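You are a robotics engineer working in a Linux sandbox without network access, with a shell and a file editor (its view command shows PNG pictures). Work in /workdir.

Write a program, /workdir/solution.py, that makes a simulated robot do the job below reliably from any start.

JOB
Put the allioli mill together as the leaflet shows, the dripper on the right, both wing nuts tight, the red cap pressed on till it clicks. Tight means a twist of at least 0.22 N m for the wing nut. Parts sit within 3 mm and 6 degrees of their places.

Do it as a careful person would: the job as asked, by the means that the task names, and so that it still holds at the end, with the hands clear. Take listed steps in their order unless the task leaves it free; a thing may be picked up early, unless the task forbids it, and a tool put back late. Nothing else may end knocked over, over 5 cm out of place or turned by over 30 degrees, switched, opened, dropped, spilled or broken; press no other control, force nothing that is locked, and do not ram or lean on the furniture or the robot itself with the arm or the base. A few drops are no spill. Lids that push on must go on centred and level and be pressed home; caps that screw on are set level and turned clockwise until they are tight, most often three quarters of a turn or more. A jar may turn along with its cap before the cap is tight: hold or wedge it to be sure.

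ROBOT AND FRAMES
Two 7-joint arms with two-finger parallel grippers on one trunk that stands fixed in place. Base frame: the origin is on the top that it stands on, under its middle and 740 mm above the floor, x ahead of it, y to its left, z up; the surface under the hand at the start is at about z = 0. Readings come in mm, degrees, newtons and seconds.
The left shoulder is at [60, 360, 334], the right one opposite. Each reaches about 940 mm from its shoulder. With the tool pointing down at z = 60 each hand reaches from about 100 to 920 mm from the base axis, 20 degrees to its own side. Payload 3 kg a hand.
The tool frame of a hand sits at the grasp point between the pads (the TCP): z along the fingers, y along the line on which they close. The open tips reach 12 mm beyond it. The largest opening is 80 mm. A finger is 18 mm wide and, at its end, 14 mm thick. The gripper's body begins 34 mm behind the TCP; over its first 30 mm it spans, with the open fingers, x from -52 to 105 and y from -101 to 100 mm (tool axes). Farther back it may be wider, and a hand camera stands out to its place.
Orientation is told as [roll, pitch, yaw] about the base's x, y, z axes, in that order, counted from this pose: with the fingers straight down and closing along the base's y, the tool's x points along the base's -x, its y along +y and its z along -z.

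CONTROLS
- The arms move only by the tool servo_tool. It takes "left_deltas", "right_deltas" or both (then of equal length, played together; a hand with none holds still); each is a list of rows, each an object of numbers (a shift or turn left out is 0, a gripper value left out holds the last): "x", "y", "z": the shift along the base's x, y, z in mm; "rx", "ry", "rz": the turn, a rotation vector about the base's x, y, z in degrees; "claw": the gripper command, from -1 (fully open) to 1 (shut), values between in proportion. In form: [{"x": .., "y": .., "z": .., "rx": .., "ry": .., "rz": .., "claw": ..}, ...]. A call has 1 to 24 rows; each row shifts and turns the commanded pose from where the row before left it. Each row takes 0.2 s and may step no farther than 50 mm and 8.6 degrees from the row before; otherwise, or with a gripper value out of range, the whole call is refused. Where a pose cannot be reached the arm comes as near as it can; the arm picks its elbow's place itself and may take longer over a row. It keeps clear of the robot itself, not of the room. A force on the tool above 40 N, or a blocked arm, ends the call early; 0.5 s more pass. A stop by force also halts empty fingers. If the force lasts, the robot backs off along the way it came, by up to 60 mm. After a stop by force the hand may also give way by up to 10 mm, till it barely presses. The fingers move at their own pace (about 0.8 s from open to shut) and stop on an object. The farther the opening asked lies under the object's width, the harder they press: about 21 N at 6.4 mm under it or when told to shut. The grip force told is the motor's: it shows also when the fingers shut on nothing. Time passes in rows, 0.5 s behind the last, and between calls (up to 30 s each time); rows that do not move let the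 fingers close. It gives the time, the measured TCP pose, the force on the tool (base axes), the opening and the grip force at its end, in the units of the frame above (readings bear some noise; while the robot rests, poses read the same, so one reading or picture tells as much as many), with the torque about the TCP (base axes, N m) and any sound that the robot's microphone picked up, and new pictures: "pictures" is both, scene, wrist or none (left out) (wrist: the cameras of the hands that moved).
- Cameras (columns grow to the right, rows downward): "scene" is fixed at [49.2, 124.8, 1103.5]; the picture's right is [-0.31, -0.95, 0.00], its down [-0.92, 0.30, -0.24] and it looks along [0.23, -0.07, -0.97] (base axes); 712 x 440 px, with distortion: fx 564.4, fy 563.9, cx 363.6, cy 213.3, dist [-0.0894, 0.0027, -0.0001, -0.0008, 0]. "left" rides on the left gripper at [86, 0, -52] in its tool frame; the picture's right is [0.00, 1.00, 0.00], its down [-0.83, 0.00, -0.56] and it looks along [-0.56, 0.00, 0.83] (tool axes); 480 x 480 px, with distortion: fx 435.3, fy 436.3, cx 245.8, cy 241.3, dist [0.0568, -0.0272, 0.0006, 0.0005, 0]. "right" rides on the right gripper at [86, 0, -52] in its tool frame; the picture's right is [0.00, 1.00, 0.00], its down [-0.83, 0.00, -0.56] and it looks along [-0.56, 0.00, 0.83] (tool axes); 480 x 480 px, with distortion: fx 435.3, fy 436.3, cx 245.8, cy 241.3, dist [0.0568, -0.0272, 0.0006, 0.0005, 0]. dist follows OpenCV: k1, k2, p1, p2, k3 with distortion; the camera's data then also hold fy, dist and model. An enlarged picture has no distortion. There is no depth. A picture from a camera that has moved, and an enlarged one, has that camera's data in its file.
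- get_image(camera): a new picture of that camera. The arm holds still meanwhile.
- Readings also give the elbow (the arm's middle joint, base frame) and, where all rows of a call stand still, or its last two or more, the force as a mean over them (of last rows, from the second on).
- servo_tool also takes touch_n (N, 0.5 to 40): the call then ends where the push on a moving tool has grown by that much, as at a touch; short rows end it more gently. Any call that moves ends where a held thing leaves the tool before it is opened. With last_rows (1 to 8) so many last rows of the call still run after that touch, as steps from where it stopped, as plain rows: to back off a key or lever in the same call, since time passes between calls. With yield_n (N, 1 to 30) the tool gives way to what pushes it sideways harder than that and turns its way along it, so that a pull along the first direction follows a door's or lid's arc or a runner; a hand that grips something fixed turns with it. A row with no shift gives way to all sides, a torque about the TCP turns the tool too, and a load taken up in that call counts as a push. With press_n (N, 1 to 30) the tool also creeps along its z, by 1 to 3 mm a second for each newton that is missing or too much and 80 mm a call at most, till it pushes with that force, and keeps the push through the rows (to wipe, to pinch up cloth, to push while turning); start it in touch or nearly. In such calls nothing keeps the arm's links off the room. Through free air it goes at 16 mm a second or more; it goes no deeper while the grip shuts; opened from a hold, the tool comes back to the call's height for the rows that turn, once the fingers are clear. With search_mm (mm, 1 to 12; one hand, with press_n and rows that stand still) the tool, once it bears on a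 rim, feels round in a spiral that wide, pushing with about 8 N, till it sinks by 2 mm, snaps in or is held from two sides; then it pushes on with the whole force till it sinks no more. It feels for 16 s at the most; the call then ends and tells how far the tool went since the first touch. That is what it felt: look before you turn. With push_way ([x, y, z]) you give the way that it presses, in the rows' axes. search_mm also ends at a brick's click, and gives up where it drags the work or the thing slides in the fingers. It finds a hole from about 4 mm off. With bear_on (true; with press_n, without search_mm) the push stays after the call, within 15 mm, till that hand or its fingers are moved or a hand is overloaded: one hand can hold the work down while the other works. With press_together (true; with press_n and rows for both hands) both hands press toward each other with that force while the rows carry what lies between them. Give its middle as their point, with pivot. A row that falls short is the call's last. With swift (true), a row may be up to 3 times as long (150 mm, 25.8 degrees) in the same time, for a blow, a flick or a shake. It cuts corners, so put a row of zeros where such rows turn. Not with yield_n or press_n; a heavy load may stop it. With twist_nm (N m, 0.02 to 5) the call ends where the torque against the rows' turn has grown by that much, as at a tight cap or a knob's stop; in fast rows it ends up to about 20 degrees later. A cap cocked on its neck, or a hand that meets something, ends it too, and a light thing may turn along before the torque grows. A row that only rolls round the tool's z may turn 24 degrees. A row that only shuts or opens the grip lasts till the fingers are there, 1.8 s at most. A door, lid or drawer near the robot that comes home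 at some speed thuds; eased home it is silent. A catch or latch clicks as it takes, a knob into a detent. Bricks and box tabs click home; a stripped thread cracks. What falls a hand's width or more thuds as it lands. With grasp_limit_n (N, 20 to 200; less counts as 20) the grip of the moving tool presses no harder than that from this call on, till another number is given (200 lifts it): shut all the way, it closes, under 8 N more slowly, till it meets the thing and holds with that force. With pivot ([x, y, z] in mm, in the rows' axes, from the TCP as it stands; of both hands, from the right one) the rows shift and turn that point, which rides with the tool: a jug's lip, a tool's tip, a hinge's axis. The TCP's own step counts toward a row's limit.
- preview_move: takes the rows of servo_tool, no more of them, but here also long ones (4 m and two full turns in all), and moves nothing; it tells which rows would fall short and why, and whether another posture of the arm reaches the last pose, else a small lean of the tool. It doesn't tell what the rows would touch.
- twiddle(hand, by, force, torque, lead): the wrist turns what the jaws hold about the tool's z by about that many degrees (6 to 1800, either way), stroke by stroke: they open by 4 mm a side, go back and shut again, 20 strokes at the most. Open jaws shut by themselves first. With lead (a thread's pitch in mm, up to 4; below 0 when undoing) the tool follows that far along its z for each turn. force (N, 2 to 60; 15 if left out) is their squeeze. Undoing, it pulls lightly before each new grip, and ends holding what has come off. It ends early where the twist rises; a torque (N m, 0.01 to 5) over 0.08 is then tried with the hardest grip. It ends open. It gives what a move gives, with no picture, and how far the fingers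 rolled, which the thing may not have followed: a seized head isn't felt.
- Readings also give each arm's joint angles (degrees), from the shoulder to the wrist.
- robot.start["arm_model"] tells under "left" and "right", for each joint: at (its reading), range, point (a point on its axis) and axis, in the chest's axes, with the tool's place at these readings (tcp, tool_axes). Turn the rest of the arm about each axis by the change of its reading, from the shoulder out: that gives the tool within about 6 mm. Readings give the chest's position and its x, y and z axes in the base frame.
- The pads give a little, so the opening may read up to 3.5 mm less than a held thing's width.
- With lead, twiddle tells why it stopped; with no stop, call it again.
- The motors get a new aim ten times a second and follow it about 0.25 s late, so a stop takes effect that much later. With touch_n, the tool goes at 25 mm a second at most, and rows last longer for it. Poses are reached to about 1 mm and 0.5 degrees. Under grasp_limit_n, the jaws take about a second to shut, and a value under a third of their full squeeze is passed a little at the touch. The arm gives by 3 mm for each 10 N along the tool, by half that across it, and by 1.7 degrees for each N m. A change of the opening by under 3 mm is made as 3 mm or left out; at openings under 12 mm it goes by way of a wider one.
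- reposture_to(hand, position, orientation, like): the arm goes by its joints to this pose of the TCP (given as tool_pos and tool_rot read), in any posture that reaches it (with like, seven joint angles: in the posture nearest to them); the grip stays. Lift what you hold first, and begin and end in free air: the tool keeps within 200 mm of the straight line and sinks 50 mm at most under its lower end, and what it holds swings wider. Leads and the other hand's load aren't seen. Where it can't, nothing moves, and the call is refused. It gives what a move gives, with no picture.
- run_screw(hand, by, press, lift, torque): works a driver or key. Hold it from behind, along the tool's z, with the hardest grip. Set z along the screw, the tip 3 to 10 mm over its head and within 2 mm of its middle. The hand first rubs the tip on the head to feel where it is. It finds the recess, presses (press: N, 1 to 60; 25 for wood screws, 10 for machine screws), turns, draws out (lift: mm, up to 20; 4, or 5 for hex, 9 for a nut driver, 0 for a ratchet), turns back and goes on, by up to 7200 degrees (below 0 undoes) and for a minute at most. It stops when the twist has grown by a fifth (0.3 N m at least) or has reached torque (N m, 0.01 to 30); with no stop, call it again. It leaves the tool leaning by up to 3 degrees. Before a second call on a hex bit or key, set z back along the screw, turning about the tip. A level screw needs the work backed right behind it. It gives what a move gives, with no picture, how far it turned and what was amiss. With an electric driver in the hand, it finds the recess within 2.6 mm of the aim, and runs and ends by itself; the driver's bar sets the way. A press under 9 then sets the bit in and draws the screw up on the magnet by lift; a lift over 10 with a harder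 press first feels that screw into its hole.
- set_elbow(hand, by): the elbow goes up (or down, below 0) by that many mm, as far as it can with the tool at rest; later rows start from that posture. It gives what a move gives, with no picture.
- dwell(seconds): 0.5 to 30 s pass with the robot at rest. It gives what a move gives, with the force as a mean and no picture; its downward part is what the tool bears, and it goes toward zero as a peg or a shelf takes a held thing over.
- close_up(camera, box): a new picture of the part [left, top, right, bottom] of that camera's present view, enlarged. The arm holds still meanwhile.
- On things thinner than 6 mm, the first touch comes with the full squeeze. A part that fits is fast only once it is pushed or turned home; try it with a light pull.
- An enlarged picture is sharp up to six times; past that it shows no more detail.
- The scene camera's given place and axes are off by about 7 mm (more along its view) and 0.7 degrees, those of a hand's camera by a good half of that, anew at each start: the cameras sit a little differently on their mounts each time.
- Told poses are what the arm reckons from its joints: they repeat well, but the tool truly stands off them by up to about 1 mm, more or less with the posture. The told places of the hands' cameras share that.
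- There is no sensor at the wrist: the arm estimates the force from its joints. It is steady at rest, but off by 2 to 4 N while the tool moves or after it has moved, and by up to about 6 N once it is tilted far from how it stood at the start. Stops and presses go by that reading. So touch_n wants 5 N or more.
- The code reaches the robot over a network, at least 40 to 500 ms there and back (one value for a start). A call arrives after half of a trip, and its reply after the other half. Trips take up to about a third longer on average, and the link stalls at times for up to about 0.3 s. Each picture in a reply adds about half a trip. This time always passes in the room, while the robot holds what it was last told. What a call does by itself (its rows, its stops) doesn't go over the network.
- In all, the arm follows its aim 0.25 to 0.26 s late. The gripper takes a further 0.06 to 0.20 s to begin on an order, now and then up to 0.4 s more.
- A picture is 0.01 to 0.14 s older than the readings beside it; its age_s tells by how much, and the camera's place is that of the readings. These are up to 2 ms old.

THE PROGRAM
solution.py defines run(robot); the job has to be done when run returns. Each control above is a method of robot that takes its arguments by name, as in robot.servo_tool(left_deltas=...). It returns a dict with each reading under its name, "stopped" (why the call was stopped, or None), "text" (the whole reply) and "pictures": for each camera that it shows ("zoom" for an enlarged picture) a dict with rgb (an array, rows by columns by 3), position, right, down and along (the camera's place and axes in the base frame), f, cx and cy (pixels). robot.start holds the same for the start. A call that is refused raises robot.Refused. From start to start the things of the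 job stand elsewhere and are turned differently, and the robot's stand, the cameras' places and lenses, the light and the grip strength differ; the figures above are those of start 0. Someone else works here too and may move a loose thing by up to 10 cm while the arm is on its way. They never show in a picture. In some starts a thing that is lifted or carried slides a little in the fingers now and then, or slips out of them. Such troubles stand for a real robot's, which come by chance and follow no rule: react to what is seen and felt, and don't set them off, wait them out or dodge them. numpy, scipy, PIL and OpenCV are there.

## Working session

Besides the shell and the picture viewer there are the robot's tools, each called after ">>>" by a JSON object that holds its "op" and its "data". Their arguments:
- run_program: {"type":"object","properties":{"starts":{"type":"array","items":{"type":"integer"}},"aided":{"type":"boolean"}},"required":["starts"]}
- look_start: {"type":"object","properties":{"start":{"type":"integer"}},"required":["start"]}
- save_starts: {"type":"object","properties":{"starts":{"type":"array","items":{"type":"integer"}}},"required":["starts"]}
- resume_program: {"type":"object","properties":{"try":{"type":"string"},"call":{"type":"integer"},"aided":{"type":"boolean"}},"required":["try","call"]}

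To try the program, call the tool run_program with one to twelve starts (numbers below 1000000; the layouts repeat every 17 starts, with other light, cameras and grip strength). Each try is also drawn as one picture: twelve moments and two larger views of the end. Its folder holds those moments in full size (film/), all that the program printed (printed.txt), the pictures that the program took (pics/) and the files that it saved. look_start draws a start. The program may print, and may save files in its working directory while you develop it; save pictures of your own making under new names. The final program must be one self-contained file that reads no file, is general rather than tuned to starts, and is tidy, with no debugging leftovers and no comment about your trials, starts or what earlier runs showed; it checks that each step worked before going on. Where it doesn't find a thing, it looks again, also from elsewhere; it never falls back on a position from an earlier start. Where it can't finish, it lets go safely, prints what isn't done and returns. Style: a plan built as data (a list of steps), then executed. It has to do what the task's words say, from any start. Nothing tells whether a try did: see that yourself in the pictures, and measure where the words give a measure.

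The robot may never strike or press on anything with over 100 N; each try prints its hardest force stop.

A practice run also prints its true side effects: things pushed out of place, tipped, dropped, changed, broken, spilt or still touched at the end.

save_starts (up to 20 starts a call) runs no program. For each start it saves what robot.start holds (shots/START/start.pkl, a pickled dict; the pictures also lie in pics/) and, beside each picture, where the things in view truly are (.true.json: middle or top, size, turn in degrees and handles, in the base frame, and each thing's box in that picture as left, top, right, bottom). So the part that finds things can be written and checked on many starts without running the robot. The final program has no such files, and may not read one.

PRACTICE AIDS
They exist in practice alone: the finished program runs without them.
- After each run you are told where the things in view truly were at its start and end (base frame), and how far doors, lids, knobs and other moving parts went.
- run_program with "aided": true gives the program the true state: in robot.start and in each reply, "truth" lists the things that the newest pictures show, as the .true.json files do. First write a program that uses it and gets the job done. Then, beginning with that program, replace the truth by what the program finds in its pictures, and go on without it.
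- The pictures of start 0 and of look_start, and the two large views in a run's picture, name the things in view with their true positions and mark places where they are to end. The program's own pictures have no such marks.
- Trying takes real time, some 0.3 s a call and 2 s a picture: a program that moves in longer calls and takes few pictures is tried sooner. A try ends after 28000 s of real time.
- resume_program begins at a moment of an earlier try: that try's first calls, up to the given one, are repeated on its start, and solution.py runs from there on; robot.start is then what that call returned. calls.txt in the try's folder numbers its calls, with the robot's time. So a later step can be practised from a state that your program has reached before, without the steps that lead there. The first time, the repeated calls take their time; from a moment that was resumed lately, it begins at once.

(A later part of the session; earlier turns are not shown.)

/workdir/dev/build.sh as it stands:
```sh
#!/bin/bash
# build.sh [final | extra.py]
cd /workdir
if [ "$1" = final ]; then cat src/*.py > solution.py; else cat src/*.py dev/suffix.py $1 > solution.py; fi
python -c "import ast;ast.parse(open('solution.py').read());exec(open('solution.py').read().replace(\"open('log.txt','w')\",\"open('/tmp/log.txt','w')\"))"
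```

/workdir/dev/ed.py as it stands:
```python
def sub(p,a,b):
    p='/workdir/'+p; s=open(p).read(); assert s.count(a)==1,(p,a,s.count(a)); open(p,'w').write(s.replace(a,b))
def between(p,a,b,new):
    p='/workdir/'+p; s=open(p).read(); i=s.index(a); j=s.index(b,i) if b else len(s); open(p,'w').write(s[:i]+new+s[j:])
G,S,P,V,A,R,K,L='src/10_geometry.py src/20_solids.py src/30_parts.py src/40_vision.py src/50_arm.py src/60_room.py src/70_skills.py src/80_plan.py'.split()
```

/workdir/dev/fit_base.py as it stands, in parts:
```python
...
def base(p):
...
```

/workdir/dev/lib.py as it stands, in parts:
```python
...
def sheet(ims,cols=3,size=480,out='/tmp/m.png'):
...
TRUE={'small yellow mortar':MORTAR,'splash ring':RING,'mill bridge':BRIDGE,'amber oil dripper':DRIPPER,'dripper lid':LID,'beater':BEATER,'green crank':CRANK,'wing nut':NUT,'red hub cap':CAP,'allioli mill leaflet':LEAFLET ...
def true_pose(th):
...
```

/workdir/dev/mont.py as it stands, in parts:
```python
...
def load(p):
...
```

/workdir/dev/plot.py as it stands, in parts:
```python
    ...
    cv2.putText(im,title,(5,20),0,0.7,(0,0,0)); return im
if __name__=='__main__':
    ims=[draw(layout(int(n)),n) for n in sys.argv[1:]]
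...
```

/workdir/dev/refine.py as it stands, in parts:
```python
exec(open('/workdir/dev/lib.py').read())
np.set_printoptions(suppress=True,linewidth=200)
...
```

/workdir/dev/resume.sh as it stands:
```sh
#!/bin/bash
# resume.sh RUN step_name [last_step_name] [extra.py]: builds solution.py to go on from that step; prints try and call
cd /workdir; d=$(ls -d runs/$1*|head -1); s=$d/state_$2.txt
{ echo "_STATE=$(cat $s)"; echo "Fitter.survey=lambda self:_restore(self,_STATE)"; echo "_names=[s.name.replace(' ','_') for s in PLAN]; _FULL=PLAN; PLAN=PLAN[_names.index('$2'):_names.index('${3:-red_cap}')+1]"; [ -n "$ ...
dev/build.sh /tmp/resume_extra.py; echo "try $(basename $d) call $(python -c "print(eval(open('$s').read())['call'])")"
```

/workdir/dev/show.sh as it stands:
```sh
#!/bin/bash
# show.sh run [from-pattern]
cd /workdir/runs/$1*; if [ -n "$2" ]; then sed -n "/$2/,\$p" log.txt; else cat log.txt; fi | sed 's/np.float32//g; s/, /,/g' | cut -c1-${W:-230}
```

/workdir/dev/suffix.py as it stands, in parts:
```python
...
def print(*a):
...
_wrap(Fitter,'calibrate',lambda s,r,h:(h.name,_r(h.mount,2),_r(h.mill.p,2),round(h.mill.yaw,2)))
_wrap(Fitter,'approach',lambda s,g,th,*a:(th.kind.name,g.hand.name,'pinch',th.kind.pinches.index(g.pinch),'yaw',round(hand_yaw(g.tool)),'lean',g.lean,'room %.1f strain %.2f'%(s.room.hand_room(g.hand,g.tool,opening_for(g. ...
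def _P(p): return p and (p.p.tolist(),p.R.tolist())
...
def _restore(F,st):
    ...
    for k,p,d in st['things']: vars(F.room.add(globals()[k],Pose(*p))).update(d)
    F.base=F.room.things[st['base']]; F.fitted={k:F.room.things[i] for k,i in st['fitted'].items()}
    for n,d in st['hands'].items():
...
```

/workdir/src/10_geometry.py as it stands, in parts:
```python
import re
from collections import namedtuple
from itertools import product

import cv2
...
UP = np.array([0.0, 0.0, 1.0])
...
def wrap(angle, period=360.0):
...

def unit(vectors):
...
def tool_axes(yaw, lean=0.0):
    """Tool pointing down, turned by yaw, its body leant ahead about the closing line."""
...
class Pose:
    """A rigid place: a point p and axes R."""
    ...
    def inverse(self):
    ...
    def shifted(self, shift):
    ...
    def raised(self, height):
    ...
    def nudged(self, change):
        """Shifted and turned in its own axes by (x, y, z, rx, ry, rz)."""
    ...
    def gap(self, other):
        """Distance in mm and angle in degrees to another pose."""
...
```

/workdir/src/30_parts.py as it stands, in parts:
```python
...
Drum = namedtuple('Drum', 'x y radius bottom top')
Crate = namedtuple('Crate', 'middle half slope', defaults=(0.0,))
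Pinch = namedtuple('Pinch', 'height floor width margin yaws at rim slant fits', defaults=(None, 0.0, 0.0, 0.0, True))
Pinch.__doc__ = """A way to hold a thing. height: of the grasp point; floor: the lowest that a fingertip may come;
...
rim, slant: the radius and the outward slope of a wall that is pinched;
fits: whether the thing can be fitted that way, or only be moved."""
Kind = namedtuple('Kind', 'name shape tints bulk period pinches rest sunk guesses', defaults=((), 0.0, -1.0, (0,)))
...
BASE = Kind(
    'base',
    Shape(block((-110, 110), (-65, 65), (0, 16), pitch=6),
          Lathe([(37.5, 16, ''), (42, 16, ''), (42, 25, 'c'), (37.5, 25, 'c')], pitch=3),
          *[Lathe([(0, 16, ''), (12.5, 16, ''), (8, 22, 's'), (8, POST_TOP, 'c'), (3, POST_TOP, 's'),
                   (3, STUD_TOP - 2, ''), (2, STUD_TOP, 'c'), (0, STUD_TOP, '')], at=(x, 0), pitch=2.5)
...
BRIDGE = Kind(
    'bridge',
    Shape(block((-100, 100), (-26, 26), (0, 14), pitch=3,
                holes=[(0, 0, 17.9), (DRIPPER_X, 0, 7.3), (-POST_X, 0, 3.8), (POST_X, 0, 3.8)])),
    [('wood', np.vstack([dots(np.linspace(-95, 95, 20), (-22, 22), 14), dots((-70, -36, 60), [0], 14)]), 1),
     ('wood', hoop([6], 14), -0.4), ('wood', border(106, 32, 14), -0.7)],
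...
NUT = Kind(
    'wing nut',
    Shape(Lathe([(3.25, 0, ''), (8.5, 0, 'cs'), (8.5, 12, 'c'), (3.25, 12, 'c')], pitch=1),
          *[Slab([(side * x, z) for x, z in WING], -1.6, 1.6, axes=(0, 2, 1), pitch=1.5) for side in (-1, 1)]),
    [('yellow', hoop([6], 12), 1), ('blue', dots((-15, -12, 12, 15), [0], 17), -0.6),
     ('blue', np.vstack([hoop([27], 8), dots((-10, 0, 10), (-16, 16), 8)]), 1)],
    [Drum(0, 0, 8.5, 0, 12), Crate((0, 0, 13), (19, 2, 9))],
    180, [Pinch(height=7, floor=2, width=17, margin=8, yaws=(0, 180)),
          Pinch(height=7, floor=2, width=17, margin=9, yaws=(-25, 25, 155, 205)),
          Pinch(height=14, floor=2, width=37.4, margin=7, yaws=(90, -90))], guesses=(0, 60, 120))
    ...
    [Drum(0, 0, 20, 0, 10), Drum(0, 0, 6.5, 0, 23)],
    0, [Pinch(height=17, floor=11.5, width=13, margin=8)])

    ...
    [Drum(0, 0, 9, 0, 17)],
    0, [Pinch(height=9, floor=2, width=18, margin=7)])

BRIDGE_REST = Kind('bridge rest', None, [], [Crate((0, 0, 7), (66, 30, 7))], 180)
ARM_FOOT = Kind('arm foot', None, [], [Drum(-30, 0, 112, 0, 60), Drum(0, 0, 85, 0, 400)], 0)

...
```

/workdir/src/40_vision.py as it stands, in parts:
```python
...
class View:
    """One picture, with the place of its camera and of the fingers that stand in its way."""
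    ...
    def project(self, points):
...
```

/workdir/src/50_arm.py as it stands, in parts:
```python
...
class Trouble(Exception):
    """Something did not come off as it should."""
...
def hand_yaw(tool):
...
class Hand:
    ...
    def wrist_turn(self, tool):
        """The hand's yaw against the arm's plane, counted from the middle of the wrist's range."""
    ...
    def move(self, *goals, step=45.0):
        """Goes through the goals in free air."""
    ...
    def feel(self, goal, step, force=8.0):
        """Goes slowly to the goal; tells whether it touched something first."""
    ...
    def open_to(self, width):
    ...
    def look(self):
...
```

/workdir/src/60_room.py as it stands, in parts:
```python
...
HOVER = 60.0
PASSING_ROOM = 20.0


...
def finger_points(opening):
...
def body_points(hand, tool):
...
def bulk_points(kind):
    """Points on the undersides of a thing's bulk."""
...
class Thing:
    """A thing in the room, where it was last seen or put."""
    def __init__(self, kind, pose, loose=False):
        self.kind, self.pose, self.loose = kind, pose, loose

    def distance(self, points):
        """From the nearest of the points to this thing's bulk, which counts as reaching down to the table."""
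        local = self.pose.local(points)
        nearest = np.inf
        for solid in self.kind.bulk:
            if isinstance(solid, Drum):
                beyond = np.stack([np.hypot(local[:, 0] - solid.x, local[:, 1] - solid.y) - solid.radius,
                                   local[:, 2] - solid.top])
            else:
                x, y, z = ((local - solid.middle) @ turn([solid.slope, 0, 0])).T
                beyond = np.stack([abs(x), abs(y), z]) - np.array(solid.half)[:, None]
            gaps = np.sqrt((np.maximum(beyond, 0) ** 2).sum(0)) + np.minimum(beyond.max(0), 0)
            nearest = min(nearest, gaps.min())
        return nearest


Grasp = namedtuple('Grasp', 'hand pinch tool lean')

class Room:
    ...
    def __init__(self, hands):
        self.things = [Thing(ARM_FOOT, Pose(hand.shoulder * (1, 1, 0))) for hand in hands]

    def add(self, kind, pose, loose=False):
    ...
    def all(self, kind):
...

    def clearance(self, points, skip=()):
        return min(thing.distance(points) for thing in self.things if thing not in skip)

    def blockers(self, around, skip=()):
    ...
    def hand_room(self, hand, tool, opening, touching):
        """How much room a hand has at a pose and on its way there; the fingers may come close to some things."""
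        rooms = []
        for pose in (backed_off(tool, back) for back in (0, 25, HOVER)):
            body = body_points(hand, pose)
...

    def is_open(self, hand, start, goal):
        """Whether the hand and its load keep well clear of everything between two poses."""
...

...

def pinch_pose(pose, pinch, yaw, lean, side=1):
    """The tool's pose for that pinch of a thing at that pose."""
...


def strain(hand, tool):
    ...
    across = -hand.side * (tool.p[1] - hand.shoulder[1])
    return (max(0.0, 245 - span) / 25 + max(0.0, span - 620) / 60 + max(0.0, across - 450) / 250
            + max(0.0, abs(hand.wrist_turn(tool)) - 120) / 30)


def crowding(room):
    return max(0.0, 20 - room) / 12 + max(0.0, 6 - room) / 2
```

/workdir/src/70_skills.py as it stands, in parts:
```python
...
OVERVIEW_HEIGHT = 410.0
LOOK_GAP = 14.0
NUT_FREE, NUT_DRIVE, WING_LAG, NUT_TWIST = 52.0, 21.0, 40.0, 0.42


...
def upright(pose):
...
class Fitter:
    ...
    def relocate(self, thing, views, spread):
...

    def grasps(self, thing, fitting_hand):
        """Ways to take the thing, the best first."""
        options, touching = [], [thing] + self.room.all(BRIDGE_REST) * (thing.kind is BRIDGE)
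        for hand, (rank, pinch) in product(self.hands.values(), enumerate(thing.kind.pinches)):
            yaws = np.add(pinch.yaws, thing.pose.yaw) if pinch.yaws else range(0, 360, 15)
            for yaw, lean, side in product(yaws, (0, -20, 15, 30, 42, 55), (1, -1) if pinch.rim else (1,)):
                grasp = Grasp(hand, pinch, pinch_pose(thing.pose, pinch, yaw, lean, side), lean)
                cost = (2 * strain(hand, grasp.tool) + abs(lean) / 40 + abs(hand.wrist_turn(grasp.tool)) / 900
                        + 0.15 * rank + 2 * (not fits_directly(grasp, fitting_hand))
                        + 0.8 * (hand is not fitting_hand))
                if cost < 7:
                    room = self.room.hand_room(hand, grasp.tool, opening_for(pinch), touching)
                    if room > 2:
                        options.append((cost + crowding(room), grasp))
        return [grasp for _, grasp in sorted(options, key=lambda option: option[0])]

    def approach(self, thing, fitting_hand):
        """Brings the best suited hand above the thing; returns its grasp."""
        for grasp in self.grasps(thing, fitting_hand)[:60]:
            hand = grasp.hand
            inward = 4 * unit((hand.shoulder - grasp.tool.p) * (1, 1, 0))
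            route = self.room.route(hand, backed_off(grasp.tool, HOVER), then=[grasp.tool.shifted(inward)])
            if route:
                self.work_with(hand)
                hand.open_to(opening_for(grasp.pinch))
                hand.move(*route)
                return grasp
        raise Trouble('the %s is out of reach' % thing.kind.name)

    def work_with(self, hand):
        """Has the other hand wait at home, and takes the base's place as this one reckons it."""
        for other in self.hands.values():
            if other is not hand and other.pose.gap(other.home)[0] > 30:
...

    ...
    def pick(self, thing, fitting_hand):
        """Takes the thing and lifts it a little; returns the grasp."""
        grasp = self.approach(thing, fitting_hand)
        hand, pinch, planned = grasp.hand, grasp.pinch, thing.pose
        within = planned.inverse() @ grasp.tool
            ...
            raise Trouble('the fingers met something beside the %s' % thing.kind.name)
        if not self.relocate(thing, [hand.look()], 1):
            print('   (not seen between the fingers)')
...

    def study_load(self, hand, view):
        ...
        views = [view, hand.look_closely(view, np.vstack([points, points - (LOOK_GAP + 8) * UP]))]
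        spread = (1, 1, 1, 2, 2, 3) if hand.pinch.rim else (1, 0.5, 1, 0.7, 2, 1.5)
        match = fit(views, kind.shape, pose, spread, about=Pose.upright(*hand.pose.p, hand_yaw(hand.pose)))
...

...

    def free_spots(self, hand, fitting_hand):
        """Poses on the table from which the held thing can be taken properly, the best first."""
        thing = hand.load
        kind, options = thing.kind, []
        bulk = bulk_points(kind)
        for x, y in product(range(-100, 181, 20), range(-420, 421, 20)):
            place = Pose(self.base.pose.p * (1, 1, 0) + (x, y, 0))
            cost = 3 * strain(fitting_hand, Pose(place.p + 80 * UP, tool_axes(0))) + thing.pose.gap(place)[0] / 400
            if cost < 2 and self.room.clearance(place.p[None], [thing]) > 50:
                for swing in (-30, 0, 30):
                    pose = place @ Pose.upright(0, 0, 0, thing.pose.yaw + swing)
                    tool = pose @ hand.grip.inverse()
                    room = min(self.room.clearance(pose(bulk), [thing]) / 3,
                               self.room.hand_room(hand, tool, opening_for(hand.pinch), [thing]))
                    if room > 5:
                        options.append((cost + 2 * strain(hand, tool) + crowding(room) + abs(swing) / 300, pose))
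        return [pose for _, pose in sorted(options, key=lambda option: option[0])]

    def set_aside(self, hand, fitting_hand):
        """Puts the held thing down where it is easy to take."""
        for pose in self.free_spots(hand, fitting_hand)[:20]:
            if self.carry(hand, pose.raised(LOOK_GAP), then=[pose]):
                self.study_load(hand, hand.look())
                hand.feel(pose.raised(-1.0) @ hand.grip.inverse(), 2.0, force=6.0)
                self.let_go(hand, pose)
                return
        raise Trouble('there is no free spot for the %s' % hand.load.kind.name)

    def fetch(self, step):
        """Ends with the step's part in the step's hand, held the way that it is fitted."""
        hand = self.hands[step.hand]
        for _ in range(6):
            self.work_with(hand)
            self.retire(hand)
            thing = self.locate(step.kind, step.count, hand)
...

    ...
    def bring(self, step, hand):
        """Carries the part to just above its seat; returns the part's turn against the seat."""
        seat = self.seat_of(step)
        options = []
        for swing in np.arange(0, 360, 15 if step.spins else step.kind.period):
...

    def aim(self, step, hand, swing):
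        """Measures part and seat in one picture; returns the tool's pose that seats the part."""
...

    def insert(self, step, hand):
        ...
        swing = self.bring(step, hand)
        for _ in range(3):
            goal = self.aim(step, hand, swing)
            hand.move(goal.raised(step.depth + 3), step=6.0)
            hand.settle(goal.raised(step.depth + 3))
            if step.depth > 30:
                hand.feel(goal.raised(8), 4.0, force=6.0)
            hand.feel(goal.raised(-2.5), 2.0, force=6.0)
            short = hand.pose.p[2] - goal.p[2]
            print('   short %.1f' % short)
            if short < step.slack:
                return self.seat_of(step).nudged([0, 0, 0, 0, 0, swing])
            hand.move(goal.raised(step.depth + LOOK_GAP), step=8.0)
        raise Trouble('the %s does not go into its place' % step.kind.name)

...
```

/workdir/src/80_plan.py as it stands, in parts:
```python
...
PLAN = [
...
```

View /tmp/m.png

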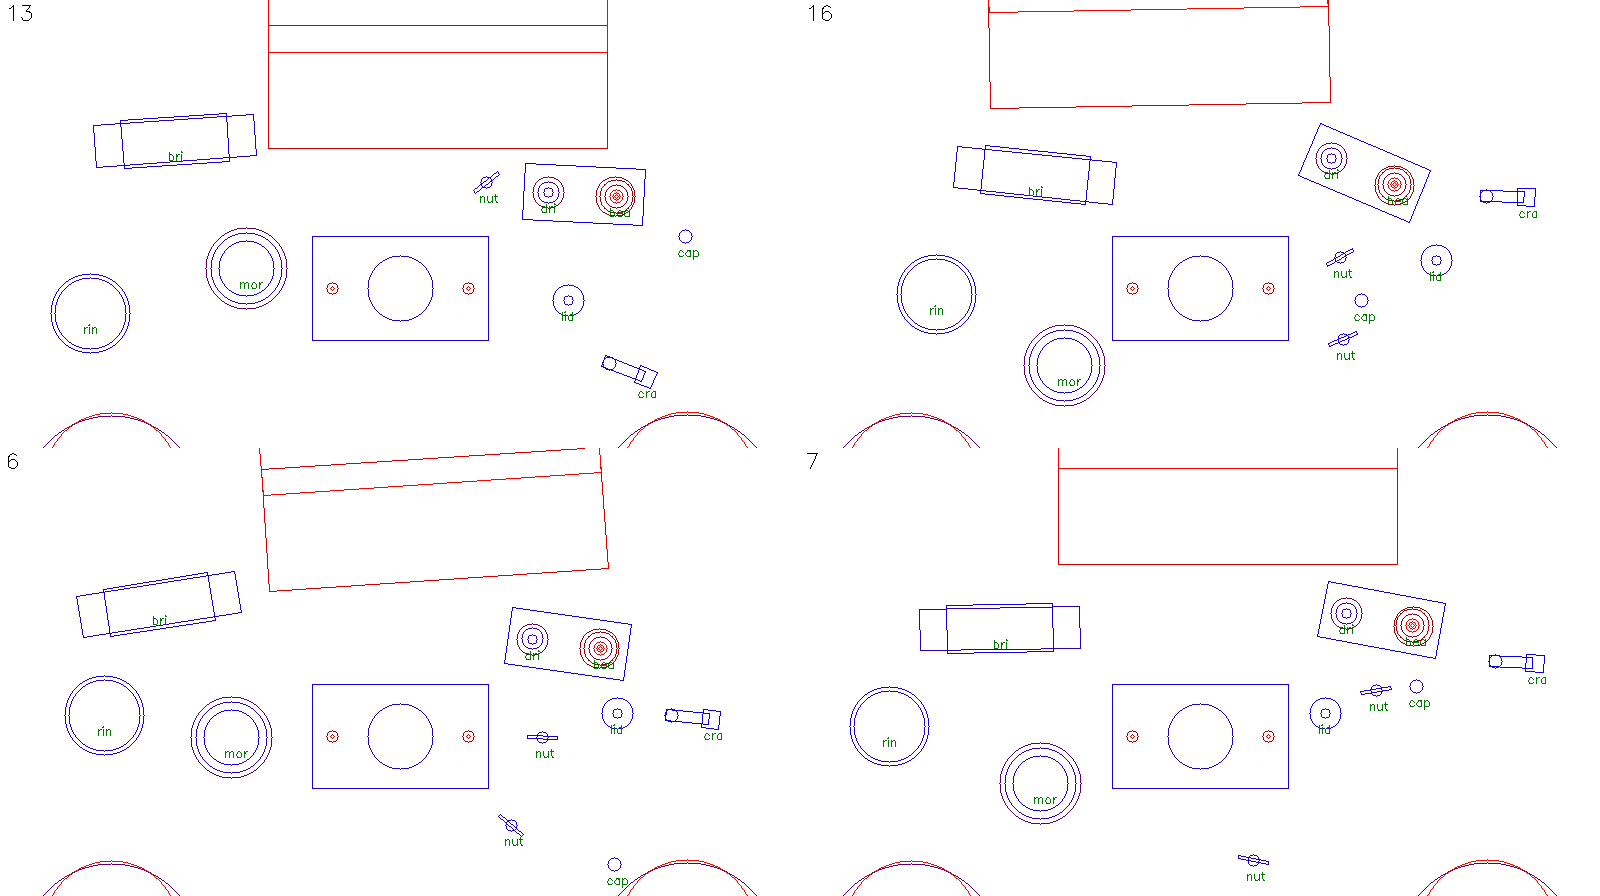

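```bash
cd /workdir; python - <<'E'
exec(open('dev/ed.py').read())
sub(G,"import re\nfrom collections import namedtuple\nfrom itertools import product\n","import heapq\nimport re\nfrom collections import namedtuple\nfrom itertools import islice, product\n")
sub(R,"""        self.kind, self.pose, self.loose = kind, pose, loose
""","""        self.kind, self.pose, self.loose = kind, pose, loose
        extents = np.array([(np.hypot(solid.x, solid.y) + solid.radius, solid.top) if isinstance(solid, Drum) else
                            (np.hypot(*np.add(np.abs(solid.middle), solid.half)[:2]),
                             solid.middle[2] + (solid.half[1] if solid.slope else solid.half[2]))
                            for solid in kind.bulk])
        self.radius, self.height = extents.max(0)

    def near(self, points, reach):
        \"\"\"Those of the points that may lie within reach of this thing.\"\"\"
        points = points[points[:, 2] < self.pose.p[2] + self.height + reach]
        return points[((points[:, :2] - self.pose.p[:2]) ** 2).sum(1) < (self.radius + reach) ** 2]
""")
sub(R,"nearest = min(nearest, gaps.min())","nearest = gaps.min(initial=nearest)")
sub(R,"""    def clearance(self, points, skip=()):
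        return min(thing.distance(points) for thing in self.things if thing not in skip)
""","""    def clearance(self, points, skip=(), enough=25.0):
        for thing in self.things:
            near = () if thing in skip else thing.near(points, max(enough, 0.0))
            if len(near):
                enough = min(enough, thing.distance(near))
        return enough
""")
between(R,"        rooms = []\n","    def is_open","""        room = 25.0
        for pose in (backed_off(tool, back) for back in (0, 25, HOVER)):
            body = body_points(hand, pose)
            room = self.clearance(body, [hand.load], min(room, body[:, 2].min()))
            room = self.clearance(pose(finger_points(opening)), touching, room - 3) + 3
            if room < LEAST_ROOM:
                break
        return room

""")
sub(R,"PASSING_ROOM = 20.0\n","PASSING_ROOM, LEAST_ROOM = 20.0, 2.0\n")
between(R,"def crowding(room):",None,'''def crowding(room):
    return np.inf if room < LEAST_ROOM else max(0.0, 20 - room) / 12 + max(0.0, 7 - room) / 2


def cheapest(offers, surcharge):
    """Yields (cost, option), the cheapest first; an offer's surcharge is worked out only once it matters."""
    priced = []
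    for index, (cost, option) in enumerate(sorted(offers, key=lambda offer: offer[0]) + [(np.inf, None)]):
        while priced and priced[0][0] < cost:
            yield heapq.heappop(priced)[::2]
        if option is not None:
            heapq.heappush(priced, (cost + surcharge(option), index, option))
''')
sub(R,"Grasp = namedtuple('Grasp', 'hand pinch tool lean')","Grasp = namedtuple('Grasp', 'hand pinch tool lean opening')")
between(K,"    def grasps(self","    def work_with",'''    def grasps(self, thing, fitting_hand):
        """Yields (cost, way to take the thing), the best first.
        A light thing may be taken off the hand's middle: the closing finger rakes it in."""
        offers, touching = [], [thing] + self.room.all(BRIDGE_REST) * (thing.kind is BRIDGE)
        for hand, (rank, pinch) in product(self.hands.values(), enumerate(thing.kind.pinches)):
            yaws = np.add(pinch.yaws, thing.pose.yaw) if pinch.yaws else range(0, 360, 15)
            for yaw, lean, side in product(yaws, LEANS, (1, -1) if pinch.rim else (1,)):
                tool = pinch_pose(thing.pose, pinch, yaw, lean, side)
                cost = (2 * strain(hand, tool) + abs(lean) / 40 + abs(hand.wrist_turn(tool)) / 900 + 0.15 * rank
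                        + 0.8 * (hand is not fitting_hand))
                for offset in (0, -pinch.rake, pinch.rake, -pinch.rake / 2, pinch.rake / 2) if pinch.rake else (0,):
                    grasp = Grasp(hand, pinch, tool.nudged([0, offset, 0, 0, 0, 0]), lean,
                                  min(80.0, opening_for(pinch) + 2 * abs(offset)))
                    offers.append((cost + 2 * (not fits_directly(grasp, fitting_hand))
                                   + (1.5 + abs(offset) / 30) * bool(offset), grasp))
        return cheapest([offer for offer in offers if offer[0] < 8],
                        lambda grasp: crowding(self.room.hand_room(grasp.hand, grasp.tool, grasp.opening, touching)))

    def approach(self, thing, fitting_hand):
        """Brings the best suited hand above the thing; returns its grasp."""
        for _, grasp in islice(self.grasps(thing, fitting_hand), 60):
            hand = grasp.hand
            inward = 4 * unit((hand.shoulder - grasp.tool.p) * (1, 1, 0))
            route = self.room.route(hand, backed_off(grasp.tool, HOVER), then=[grasp.tool.shifted(inward)])
            if route:
                self.work_with(hand)
                hand.open_to(grasp.opening)
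                hand.move(*route)
                return grasp
        raise Trouble('the %s is out of reach' % thing.kind.name)

''')
sub(K,"LOOK_GAP = 14.0\n","LOOK_GAP = 14.0\nLEANS = (0, -35, -20, 15, 30, 42, 55)\n")
sub(P,"'height floor width margin yaws at rim slant fits', defaults=(None, 0.0, 0.0, 0.0, True))","'height floor width margin yaws at rim slant rake fits',\n                   defaults=(None, 0.0, 0.0, 0.0, 0.0, True))")
sub(P,"fits: whether","rake: how far a finger may shove it to the hand's middle; fits: whether")
sub(P,"""[Pinch(height=7, floor=2, width=17, margin=8, yaws=(0, 180)),
          Pinch(height=7, floor=2, width=17, margin=9, yaws=(-25, 25, 155, 205)),""","""[Pinch(height=7, floor=2, width=17, margin=7, yaws=(0, -15, 15, 180, 165, 195), rake=24),
          Pinch(height=7, floor=2, width=17, margin=8, yaws=(-30, 30, 150, 210), rake=23),""")
sub(P,"Pinch(height=17, floor=11.5, width=13, margin=8)","Pinch(height=17, floor=11.5, width=13, margin=8, rake=24)")
sub(P,"Pinch(height=9, floor=2, width=18, margin=7)","Pinch(height=9, floor=2, width=18, margin=7, rake=24)")
E
cat > dev/plan_test.py <<'E'
exec(open('/workdir/dev/lib.py').read())
import json
class FakeRobot:
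    def __init__(s,n): s.start=pickle.load(open(f'/workdir/shots/{n}/start.pkl','rb'))
def layout(n):
    th={}
    for f in glob.glob(f'/workdir/shots/{n}/pics/*.true.json'):
        for t in json.load(open(f))['things']: th[(t['name'],tuple(t['centre']))]=t
    F=Fitter(FakeRobot(n)); F.base=F.room.add(BASE,Pose.upright(300,100 if n in(0,11) else 0,0,-90))
    for t in th.values():
        k=BRIDGE_REST if t['name']=='bridge rest' else TRUE[t['name']]; F.room.add(k,true_pose(t),bool(k.pinches))
    return F
def desc(F,th,h):
    c,g=next(F.grasps(th,h),(None,None))
    if not g: return 99,'NONE'
    return c,'%s%s%d/%d%s(%.1f r%.0f)'%('' if fits_directly(g,h) else '*',g.hand.name[0],th.kind.pinches.index(g.pinch),g.lean,'R' if g.opening>opening_for(g.pinch) else '',c,F.room.hand_room(g.hand,g.tool,g.opening,[th]+F.room.all(BRIDGE_REST)))
if __name__=='__main__':
  for n in map(int,sys.argv[1:]) if sys.argv[1:] else range(17):
    F=layout(n); F0=layout(n); out=[]
    for step in PLAN:
        c=[t for t in F.room.all(step.kind) if t.loose]
        if not c: continue
        th=c[0]; h=F.hands[step.hand]; c,d=desc(F,th,h)
        if c>2 and step.hand=='right':
            c0,d0=desc(F0,F0.room.things[F.room.things.index(th)],F0.hands[step.hand])
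            if c0<c-0.5: d+='<early '+d0+'>'
        if c>1.2 or 'early' in d: out.append(step.kind.name.split()[-1][:4]+':'+d)
        under=F.fitted[step.onto] if step.onto in F.fitted else F.base
        th.pose=Pose(under.pose(step.at),F.base.pose.R); th.loose=False; F.fitted[step.name]=th
    print(n,' '.join(out))
E
time python dev/plan_test.py
```

```text
0 ring:l0/30(1.5 r19) beat:r0/0(2.3 r5) cran:*r1/30(3.0 r20) cap:*r0/15(2.4 r24)
1 mort:l0/30(1.5 r11) nut:*l0/0(3.7 r25) nut:*r0/42(3.6 r18)<early *r2/15(2.7 r23)> beat:r0/0(2.3 r5) lid:*l0/0(4.5 r19) cran:*r1/15(2.6 r20) cap:*r0/42(3.4 r25)
2 mort:l0/30(1.5 r11) nut:*l0/0(3.9 r22)<early *r1/30(3.4 r14)> nut:*l0/0(3.4 r25) beat:r0/0(2.3 r5) lid:*r0/15(3.6 r19) cran:*r1/42(3.3 r19) cap:*r0/55(4.5 r8)
3 mort:l0/30(1.5 r11) ring:l0/42(2.0 r12) nut:*l1/0(4.2 r25)<early *l1/0(3.4 r25)> beat:r0/0(2.3 r5) lid:*r0/30(2.8 r25) cran:r0/0(2.3 r20) cap:*r0/42(3.3 r19)<early *r0/15(2.4 r20)>
4 nut:*r1/15(2.6 r24) nut:*l0/0(3.8 r22) beat:r0/0(2.3 r5) lid:*r0/15(2.7 r16) cran:*r1/15(3.6 r8) cap:*r0/55(4.9 r8)
5 ring:l0/42(1.7 r12) nut:r0/0(3.6 r22)<early *r0/15(2.4 r21)> beat:r0/0(2.3 r5) lid:*r0/30(2.8 r23) cran:r0/0(2.3 r20) cap:*r0/30(2.8 r25)
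6 nut:*l1/0(3.4 r22) nut:r0/0R(5.0 r25) beat:r0/0(2.3 r5) lid:*l0/-20(4.9 r23) cran:*r1/42(3.4 r19) cap:*r0/55(5.2 r8)
7 nut:r0/0(2.3 r21) nut:r2/0(2.7 r6) beat:r0/0(2.3 r5) lid:r0/0(2.3 r5)<early r0/0(0.3 r18)> cap:r0/0R(4.7 r10)
8 ring:l0/42(1.8 r12) nut:*l0/0(3.9 r17) beat:r0/0(2.3 r5) cran:*r1/30(3.8 r10) cap:*r0/30(3.4 r14)
9 nut:*l1/15(3.6 r21) nut:*l0/0(3.6 r23) beat:r0/0(2.3 r5) lid:*r0/15(4.0 r9) cran:*l1/-20(5.9 r15) cap:*r0/42(3.9 r10)
10 nut:*r1/30(2.9 r20) nut:*r1/15(3.3 r16) beat:r0/0(2.3 r5) lid:*l0/0(3.5 r25) cran:*r1/42(3.3 r19)
11 ring:l0/42(1.7 r12) beat:r0/0(2.3 r5) lid:r0/0(1.4 r25) cran:*r1/30(2.9 r20) cap:*r0/15(2.4 r25)
12 ring:l0/30(1.2 r19) nut:*l1/15(4.3 r20)<early *r0/30(3.6 r13)> nut:r0/0(4.1 r7) beat:r0/0(2.3 r5) lid:*r0/55(3.8 r17) cap:*r0/42(3.1 r25)
13 nut:*r0/15(6.1 r3)<early *r0/-20(3.9 r7)> beat:r0/0(2.3 r5) lid:*r0/30(3.4 r14) cran:*r1/42(3.3 r19) cap:r0/0(2.3 r21)
14 nut:*r0/15(2.5 r21)<early r1/0(0.3 r21)> beat:r0/0(2.3 r5) lid:*r0/15(2.4 r25) cran:*r1/30(3.0 r20)
15 nut:*r0/30(2.8 r20) beat:r0/0(2.3 r5) lid:*l0/0(3.7 r22) cran:*r1/55(3.7 r20) cap:r0/0(2.7 r25)
16 nut:*l0/0(3.6 r20) beat:r0/0(2.3 r5) lid:*r0/15(3.0 r14) cap:*r0/30(3.2 r16)
real	0m21.398s
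user	0m21.209s
sys	0m0.146s
```

```bash
cd /workdir; python - <<'E'
exec(open('dev/ed.py').read())
sub(R,"""    return (max(0.0, 245 - span) / 25 + max(0.0, span - 620) / 60 + max(0.0, across - 450) / 250""","""    return (max(0.0, 245 - span) / 17 + max(0.0, span - 620) / 60 + max(0.0, across - 450) / 250""")
between(K,"        grasp = self.approach(thing, fitting_hand)\n","        if not self.relocate(thing, [hand.look()], 1):",'''        for _ in range(3):
            grasp = self.approach(thing, fitting_hand)
            hand, pinch, planned = grasp.hand, grasp.pinch, thing.pose
            if not self.relocate(thing, [hand.look()], 3):
                raise Trouble('the %s is not where it was' % thing.kind.name)
            if max(thing.pose.gap(planned)) < 3.5:
                break
        within = planned.inverse() @ grasp.tool
        tool = thing.pose @ within
        if hand.feel(backed_off(tool, 40), 5.0) or hand.feel(tool, 5.0):
            raise Trouble('the fingers met something beside the %s' % thing.kind.name)
''')
sub('dev/suffix.py',"'lean',g.lean,","'lean',g.lean,'open',g.opening,")
sub('dev/suffix.py',"g.hand,g.tool,opening_for(g.pinch),","g.hand,g.tool,g.opening,")
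E
dev/resume.sh 023 left_wing_nut beater
```

```text
try 023_start3 call 95
```

>>> {"op": "resume_program", "data": {"try": "023_start3", "call": 95, "aided": true}}

```text
start 3: the program ran to its end; ended at 164 s after 12 calls; force stops 0; side effects: am nut0 is still touched; picture: runs/025_start3/film.png
truly, at the start (base frame, mm): small yellow mortar middle [226.0, 226.0, 31.0], turned -80.0 degrees; splash ring middle [223.0, 378.0, 13.0], turned -79.0 degrees; mill bridge middle [438.0, 266.0, 21.0], turned -87.0 degrees; amber oil dripper middle [474.0, -254.0, 47.0], turned -100.0 degrees; dripper lid middle [308.0, -289.0, 12.0], turned -97.0 degrees; beater middle [459.0, -337.0, 97.0], turned -100.0 degrees; green crank middle [359.0, -401.0, 20.0], turned -93.0 degrees; wing nut middle [210.0, -148.0, 11.0], turned -139.0 degrees; wing nut middle [451.0, -100.0, 11.0], turned -48.0 degrees; red hub cap middle [292.0, -187.0, 9.0], turned -71.0 degrees; allioli mill leaflet middle [602.0, 84.0, 133.0], turned -89.0 degrees; beater holder middle [466.0, -298.0, 49.0], turned -100.0 degrees; bridge rest middle [438.0, 266.0, 7.0], turned -87.0 degrees
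truly, at the end (base frame, mm): small yellow mortar middle [300.0, 0.0, 49.0], turned -94.0 degrees; splash ring middle [300.0, -1.0, 86.0], turned -151.0 degrees; mill bridge middle [300.0, 0.0, 113.0], turned -90.0 degrees; amber oil dripper middle [474.0, -254.0, 47.0], turned -100.0 degrees; dripper lid middle [308.0, -289.0, 12.0], turned -97.0 degrees; beater middle [459.0, -337.0, 97.0], turned -100.0 degrees; green crank middle [359.0, -401.0, 20.0], turned -93.0 degrees; wing nut middle [209.0, -147.0, 23.0], turned -149.0 degrees; wing nut middle [451.0, -100.0, 11.0], turned -48.0 degrees; red hub cap middle [292.0, -187.0, 9.0], turned -71.0 degrees; beater holder middle [466.0, -298.0, 49.0], turned -100.0 degrees
left wing nut
          ~~~~~~~~^^^^^^^^^^^
  File "solution.py", line 1306, in perform
    thing = self.fetch(step)
  File "solution.py", line 1253, in fetch
    self.set_aside(grasp.hand, hand)
    ~~~~~~~~~~~~~~^^^^^^^^^^^^^^^^^^
  File "solution.py", line 1237, in set_aside
    raise Trouble('there is no free spot for the %s' % hand.load.kind.name)
<run_path>.Trouble: there is no free spot for the wing nut
```

```bash
cd /workdir; W=190 dev/show.sh 025
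```

```text
[ 95     0] >> left wing nut
[ 97   150]     servo l 14  [380.6,300.4,410.6] [0.4,33.7,0.2] F [-0.3,-2.4,-0.6] Mz -0.49 op 69.7 [19,-20,-10,126,2,107,11]  
[ 98   150]   fit f001 NUT p [209.8,-148.2,0.0] yaw 40.4 tilt 0.0 d [-0.4,-0.4,0.0] [0.0,0.0,-0.4] sup 0.91 n 199
[ 98   150]   fit f002 NUT p [450.5,-99.0,0.0] yaw 145.8 tilt 0.0 d [-0.0,0.4,0.0] [0.0,0.0,-1.9] sup 0.79 n 196
[100   152]     servo l 1  [380.7,300.2,410.5] [0.4,33.7,0.1] F [-0.3,-2.4,-0.6] Mz -0.5 op 32.6   
[101   156]     servo l 15  [208.9,-148.6,74.5] [0.1,0.1,10.6] F [-0.7,-2.4,1.4] Mz 0.02 op 32.6 [53,25,19,130,-17,27,96]  
[101   156]  approach ('wing nut','left','pinch',1,'yaw',10,'lean',0,'open',33,'room 25.0 strain 0.53') 1.5s
[102   156]   fit f003 NUT p [210.6,-147.5,0.0] yaw 40.8 tilt 0.0 d [1.1,0.0,0.0] [0.0,0.0,0.4] sup 0.95 n 186
[103   158]     servo l 5 {'touch_n': 8.0} [210.4,-147.8,54.4] [0.1,0.0,11.0] F [-0.9,-2.7,1.5] Mz -0.08 op 32.6   
[104   160]     servo l 9 {'touch_n': 8.0} [210.8,-147.0,13.6] [0.1,0.0,11.0] F [-0.9,-0.9,2.2] Mz 0.11 op 32.6 [57,34,14,128,-21,21,100]  
[105   160]   fit f004 NUT p [210.8,-147.3,0.0] yaw 41.2 tilt 0.0 d [0.3,0.0,0.0] [0.0,0.0,0.3] sup 0.90 n 147
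[106   162]     servo l 1  [210.7,-147.1,13.8] [0.1,0.0,11.0] F [-0.8,-1.1,2.2] Mz 0.08 op 15.1   
[107   164]     servo l 3  [210.1,-147.0,25.3] [0.1,0.0,11.0] F [-1.3,-0.5,0.2] Mz -0.04 op 15.1   
[107   164] Traceback (most recent call last):
  File "solution.py",line 1475,in run
    try: _run(_Spy(robot))
         ~~~~^^^^^^^^^^^^^
  File "solution.py",line 1382,in run
    fitter.perform(step)
    ~~~~~~~~~~~~~~^^^^^^
  File "solution.py",line 1468,in _pf
    _dump(self,step.name); r=_perform(self,step)
                             ~~~~~~~~^^^^^^^^^^^
  File "solution.py",line 1306,in perform
    thing = self.fetch(step)
  File "solution.py",line 1253,in fetch
    self.set_aside(grasp.hand,hand)
    ~~~~~~~~~~~~~~^^^^^^^^^^^^^^^^^^
  File "solution.py",line 1237,in set_aside
    raise Trouble('there is no free spot for the %s' % hand.load.kind.name)
<run_path>.Trouble: there is no free spot for the wing nut
```

```bash
cd /workdir; python - <<'E'
exec(open('dev/lib.py').read())
for n in (0,3,5):
    st=pickle.load(open(f'shots/{n}/start.pkl','rb')); v=View(st['pictures']['scene']); print(v.camera.p)
    im=cv2.resize(v.rgb.astype(np.uint8),None,fx=2,fy=2)
    for x in range(-100,201,50):
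        for y in range(-200,201,50): cv2.drawMarker(im,tuple((v.project(np.array([x,y,0.]))*2).astype(int)),(255,0,0) if x==0 or y==0 else (0,255,0),cv2.MARKER_CROSS,8)
    globals().setdefault('ims',[]).append(im[480:,500:1150])
sheet(ims,3,520)
E
```

```text
[  49.2  124.8 1103.5]
[ -19.7  -99.7 1087.6]
[  58.8  -45.6 1118.8]
```

View /tmp/m.png

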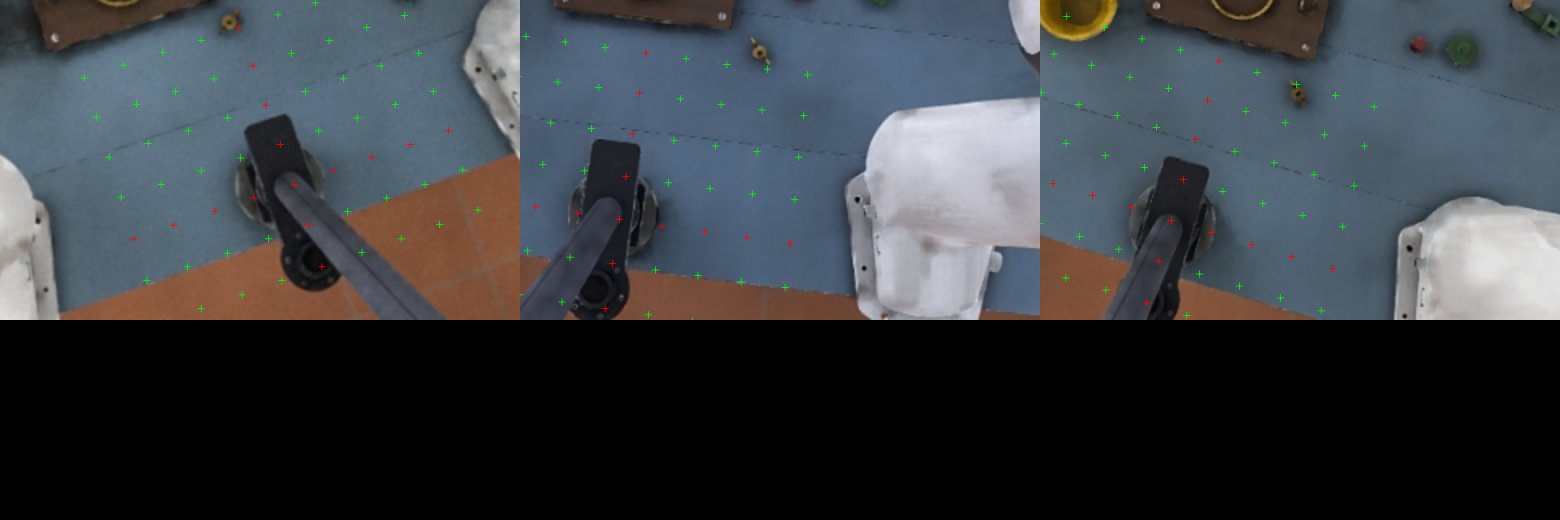

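```bash
cd /workdir; python - <<'E'
exec(open('dev/ed.py').read())
sub(P,"ARM_FOOT = ","MAST = Kind('camera mast', None, [], [Drum(25, 0, 65, 0, 80), Drum(0, 0, 35, 0, 1000)], 0)\nARM_FOOT = ")
sub(R,"for hand in hands]\n","for hand in hands] + [Thing(MAST, Pose())]\n")
between(K,"    def free_spots(self","    def fetch(self",'''    def free_spots(self, hand, fitting_hand):
        """Yields (cost, pose on the table from which the held thing can be taken properly), the best first."""
        thing, offers = hand.load, []
        pinch = thing.kind.pinches[0]
        for x, y in product(range(-160, 181, 20), range(-400, 401, 25)):
            place = self.base.pose.p * (1, 1, 0) + (x, y, 0)
            cost = 3 * strain(fitting_hand, Pose(place + 15 * UP, tool_axes(0))) + thing.pose.gap(Pose(place))[0] / 500
            if cost < 2.5 and self.room.clearance(place[None], [thing], 50) >= 50:
                for swing in range(-180, 180, 30):
                    pose = Pose.upright(*place, thing.pose.yaw + swing)
                    offers.append((cost + 2 * strain(hand, pose @ hand.grip.inverse()) + abs(swing) / 400, pose))

        def surcharge(pose):
            cost = crowding(min(self.room.clearance(pose(bulk_points(thing.kind)), [thing], 40) / 2,
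                                self.room.hand_room(hand, pose @ hand.grip.inverse(), opening_for(hand.pinch), [thing])))
            tools = (pinch_pose(pose, pinch, yaw, 0) for yaw in pinch_yaws(pose, pinch, 45))
            return cost + min(2 * strain(fitting_hand, tool)
                              + crowding(self.room.hand_room(fitting_hand, tool, opening_for(pinch), [thing]))
                              for tool in tools) if cost < np.inf else cost

        return cheapest(offers, surcharge)

    def set_aside(self, hand, fitting_hand):
        """Puts the held thing down where it is easy to take."""
        for _, pose in islice(self.free_spots(hand, fitting_hand), 20):
            if self.carry(hand, pose.raised(LOOK_GAP), then=[pose]):
                self.study_load(hand, hand.look())
                pose = Pose.upright(*pose.p, (hand.pose @ hand.grip).yaw)
                hand.feel(pose.raised(-0.5) @ hand.grip.inverse(), 2.0, force=6.0)
                self.let_go(hand, pose)
                return
        raise Trouble('there is no free spot for the %s' % hand.load.kind.name)

''')
sub(K,"""            yaws = np.add(pinch.yaws, thing.pose.yaw) if pinch.yaws else range(0, 360, 15)
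            for yaw, lean, side in product(yaws, LEANS,""","""            for yaw, lean, side in product(pinch_yaws(thing.pose, pinch, 15), LEANS,""")
sub(R,"def pinch_pose(","""def pinch_yaws(pose, pinch, step):
    return np.add(pinch.yaws, pose.yaw) if pinch.yaws else range(0, 360, step)


def pinch_pose(""")
between(K,"        seat = self.seat_of(step)\n","    def aim(self",'''        seat, offers = self.seat_of(step), []
        for swing in np.arange(0, 360, 15 if step.spins else step.kind.period):
            tool = seat.nudged([0, 0, 0, 0, 0, swing]) @ hand.grip.inverse()
            askew = abs(wrap(hand_yaw(tool) - self.base.pose.yaw - step.facing))
            offers.append((2 * strain(hand, tool) + askew / 30, (swing, tool)))
        touching = [hand.load, self.fitted.get(step.onto)]
        for _, (swing, tool) in islice(cheapest(offers, lambda option: crowding(
                self.room.hand_room(hand, option[1], opening_for(hand.pinch), touching))), 8):
            if self.carry(hand, (tool @ hand.grip).raised(step.depth + LOOK_GAP), then=[tool @ hand.grip]):
                return swing
        raise Trouble('the seat of the %s is out of reach' % step.kind.name)

''')
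sub(K,"else (1, 0.5, 1, 0.7, 2, 1.5)","else (1, 0.5, 1, 0.7, 2, 8 if kind is NUT else 1.5)")
sub('dev/suffix.py',"    F.base=F.room.things[st['base']]","    F.room.all(MAST) or F.room.add(MAST,Pose())\n    F.base=F.room.things[st['base']]")
E
dev/resume.sh 023 left_wing_nut beater
```

```text
try 023_start3 call 95
```

>>> {"op": "resume_program", "data": {"try": "023_start3", "call": 95, "aided": true}}

```text
start 3: the program ran to its end; ended at 517 s after 152 calls; force stops 0; side effects: none; picture: runs/026_start3/film.png
truly, at the start (base frame, mm): small yellow mortar middle [226.0, 226.0, 31.0], turned -80.0 degrees; splash ring middle [223.0, 378.0, 13.0], turned -79.0 degrees; mill bridge middle [438.0, 266.0, 21.0], turned -87.0 degrees; amber oil dripper middle [474.0, -254.0, 47.0], turned -100.0 degrees; dripper lid middle [308.0, -289.0, 12.0], turned -97.0 degrees; beater middle [459.0, -337.0, 97.0], turned -100.0 degrees; green crank middle [359.0, -401.0, 20.0], turned -93.0 degrees; wing nut middle [210.0, -148.0, 11.0], turned -139.0 degrees; wing nut middle [451.0, -100.0, 11.0], turned -48.0 degrees; red hub cap middle [292.0, -187.0, 9.0], turned -71.0 degrees; allioli mill leaflet middle [602.0, 84.0, 133.0], turned -89.0 degrees; beater holder middle [466.0, -298.0, 49.0], turned -100.0 degrees; bridge rest middle [438.0, 266.0, 7.0], turned -87.0 degrees
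truly, at the end (base frame, mm): small yellow mortar middle [300.0, 0.0, 49.0], turned -94.0 degrees; splash ring middle [300.0, -1.0, 86.0], turned -151.0 degrees; mill bridge middle [300.0, 0.0, 113.0], turned -90.0 degrees; amber oil dripper middle [474.0, -254.0, 47.0], turned -100.0 degrees; dripper lid middle [308.0, -289.0, 12.0], turned -97.0 degrees; beater middle [301.0, 1.0, 119.0], turned 0.0 degrees; green crank middle [359.0, -401.0, 20.0], turned -93.0 degrees; wing nut middle [300.0, 85.0, 131.0], turned -44.0 degrees; wing nut middle [300.0, -85.0, 131.0], turned -117.0 degrees; red hub cap middle [292.0, -187.0, 9.0], turned -71.0 degrees; beater holder middle [466.0, -298.0, 49.0], turned -100.0 degrees; bridge rest middle [438.0, 266.0, 7.0], turned -87.0 degrees; allioli mill leaflet middle [602.0, 84.0, 133.0], turned -89.0 degrees
left wing nut
right wing nut
beater
```

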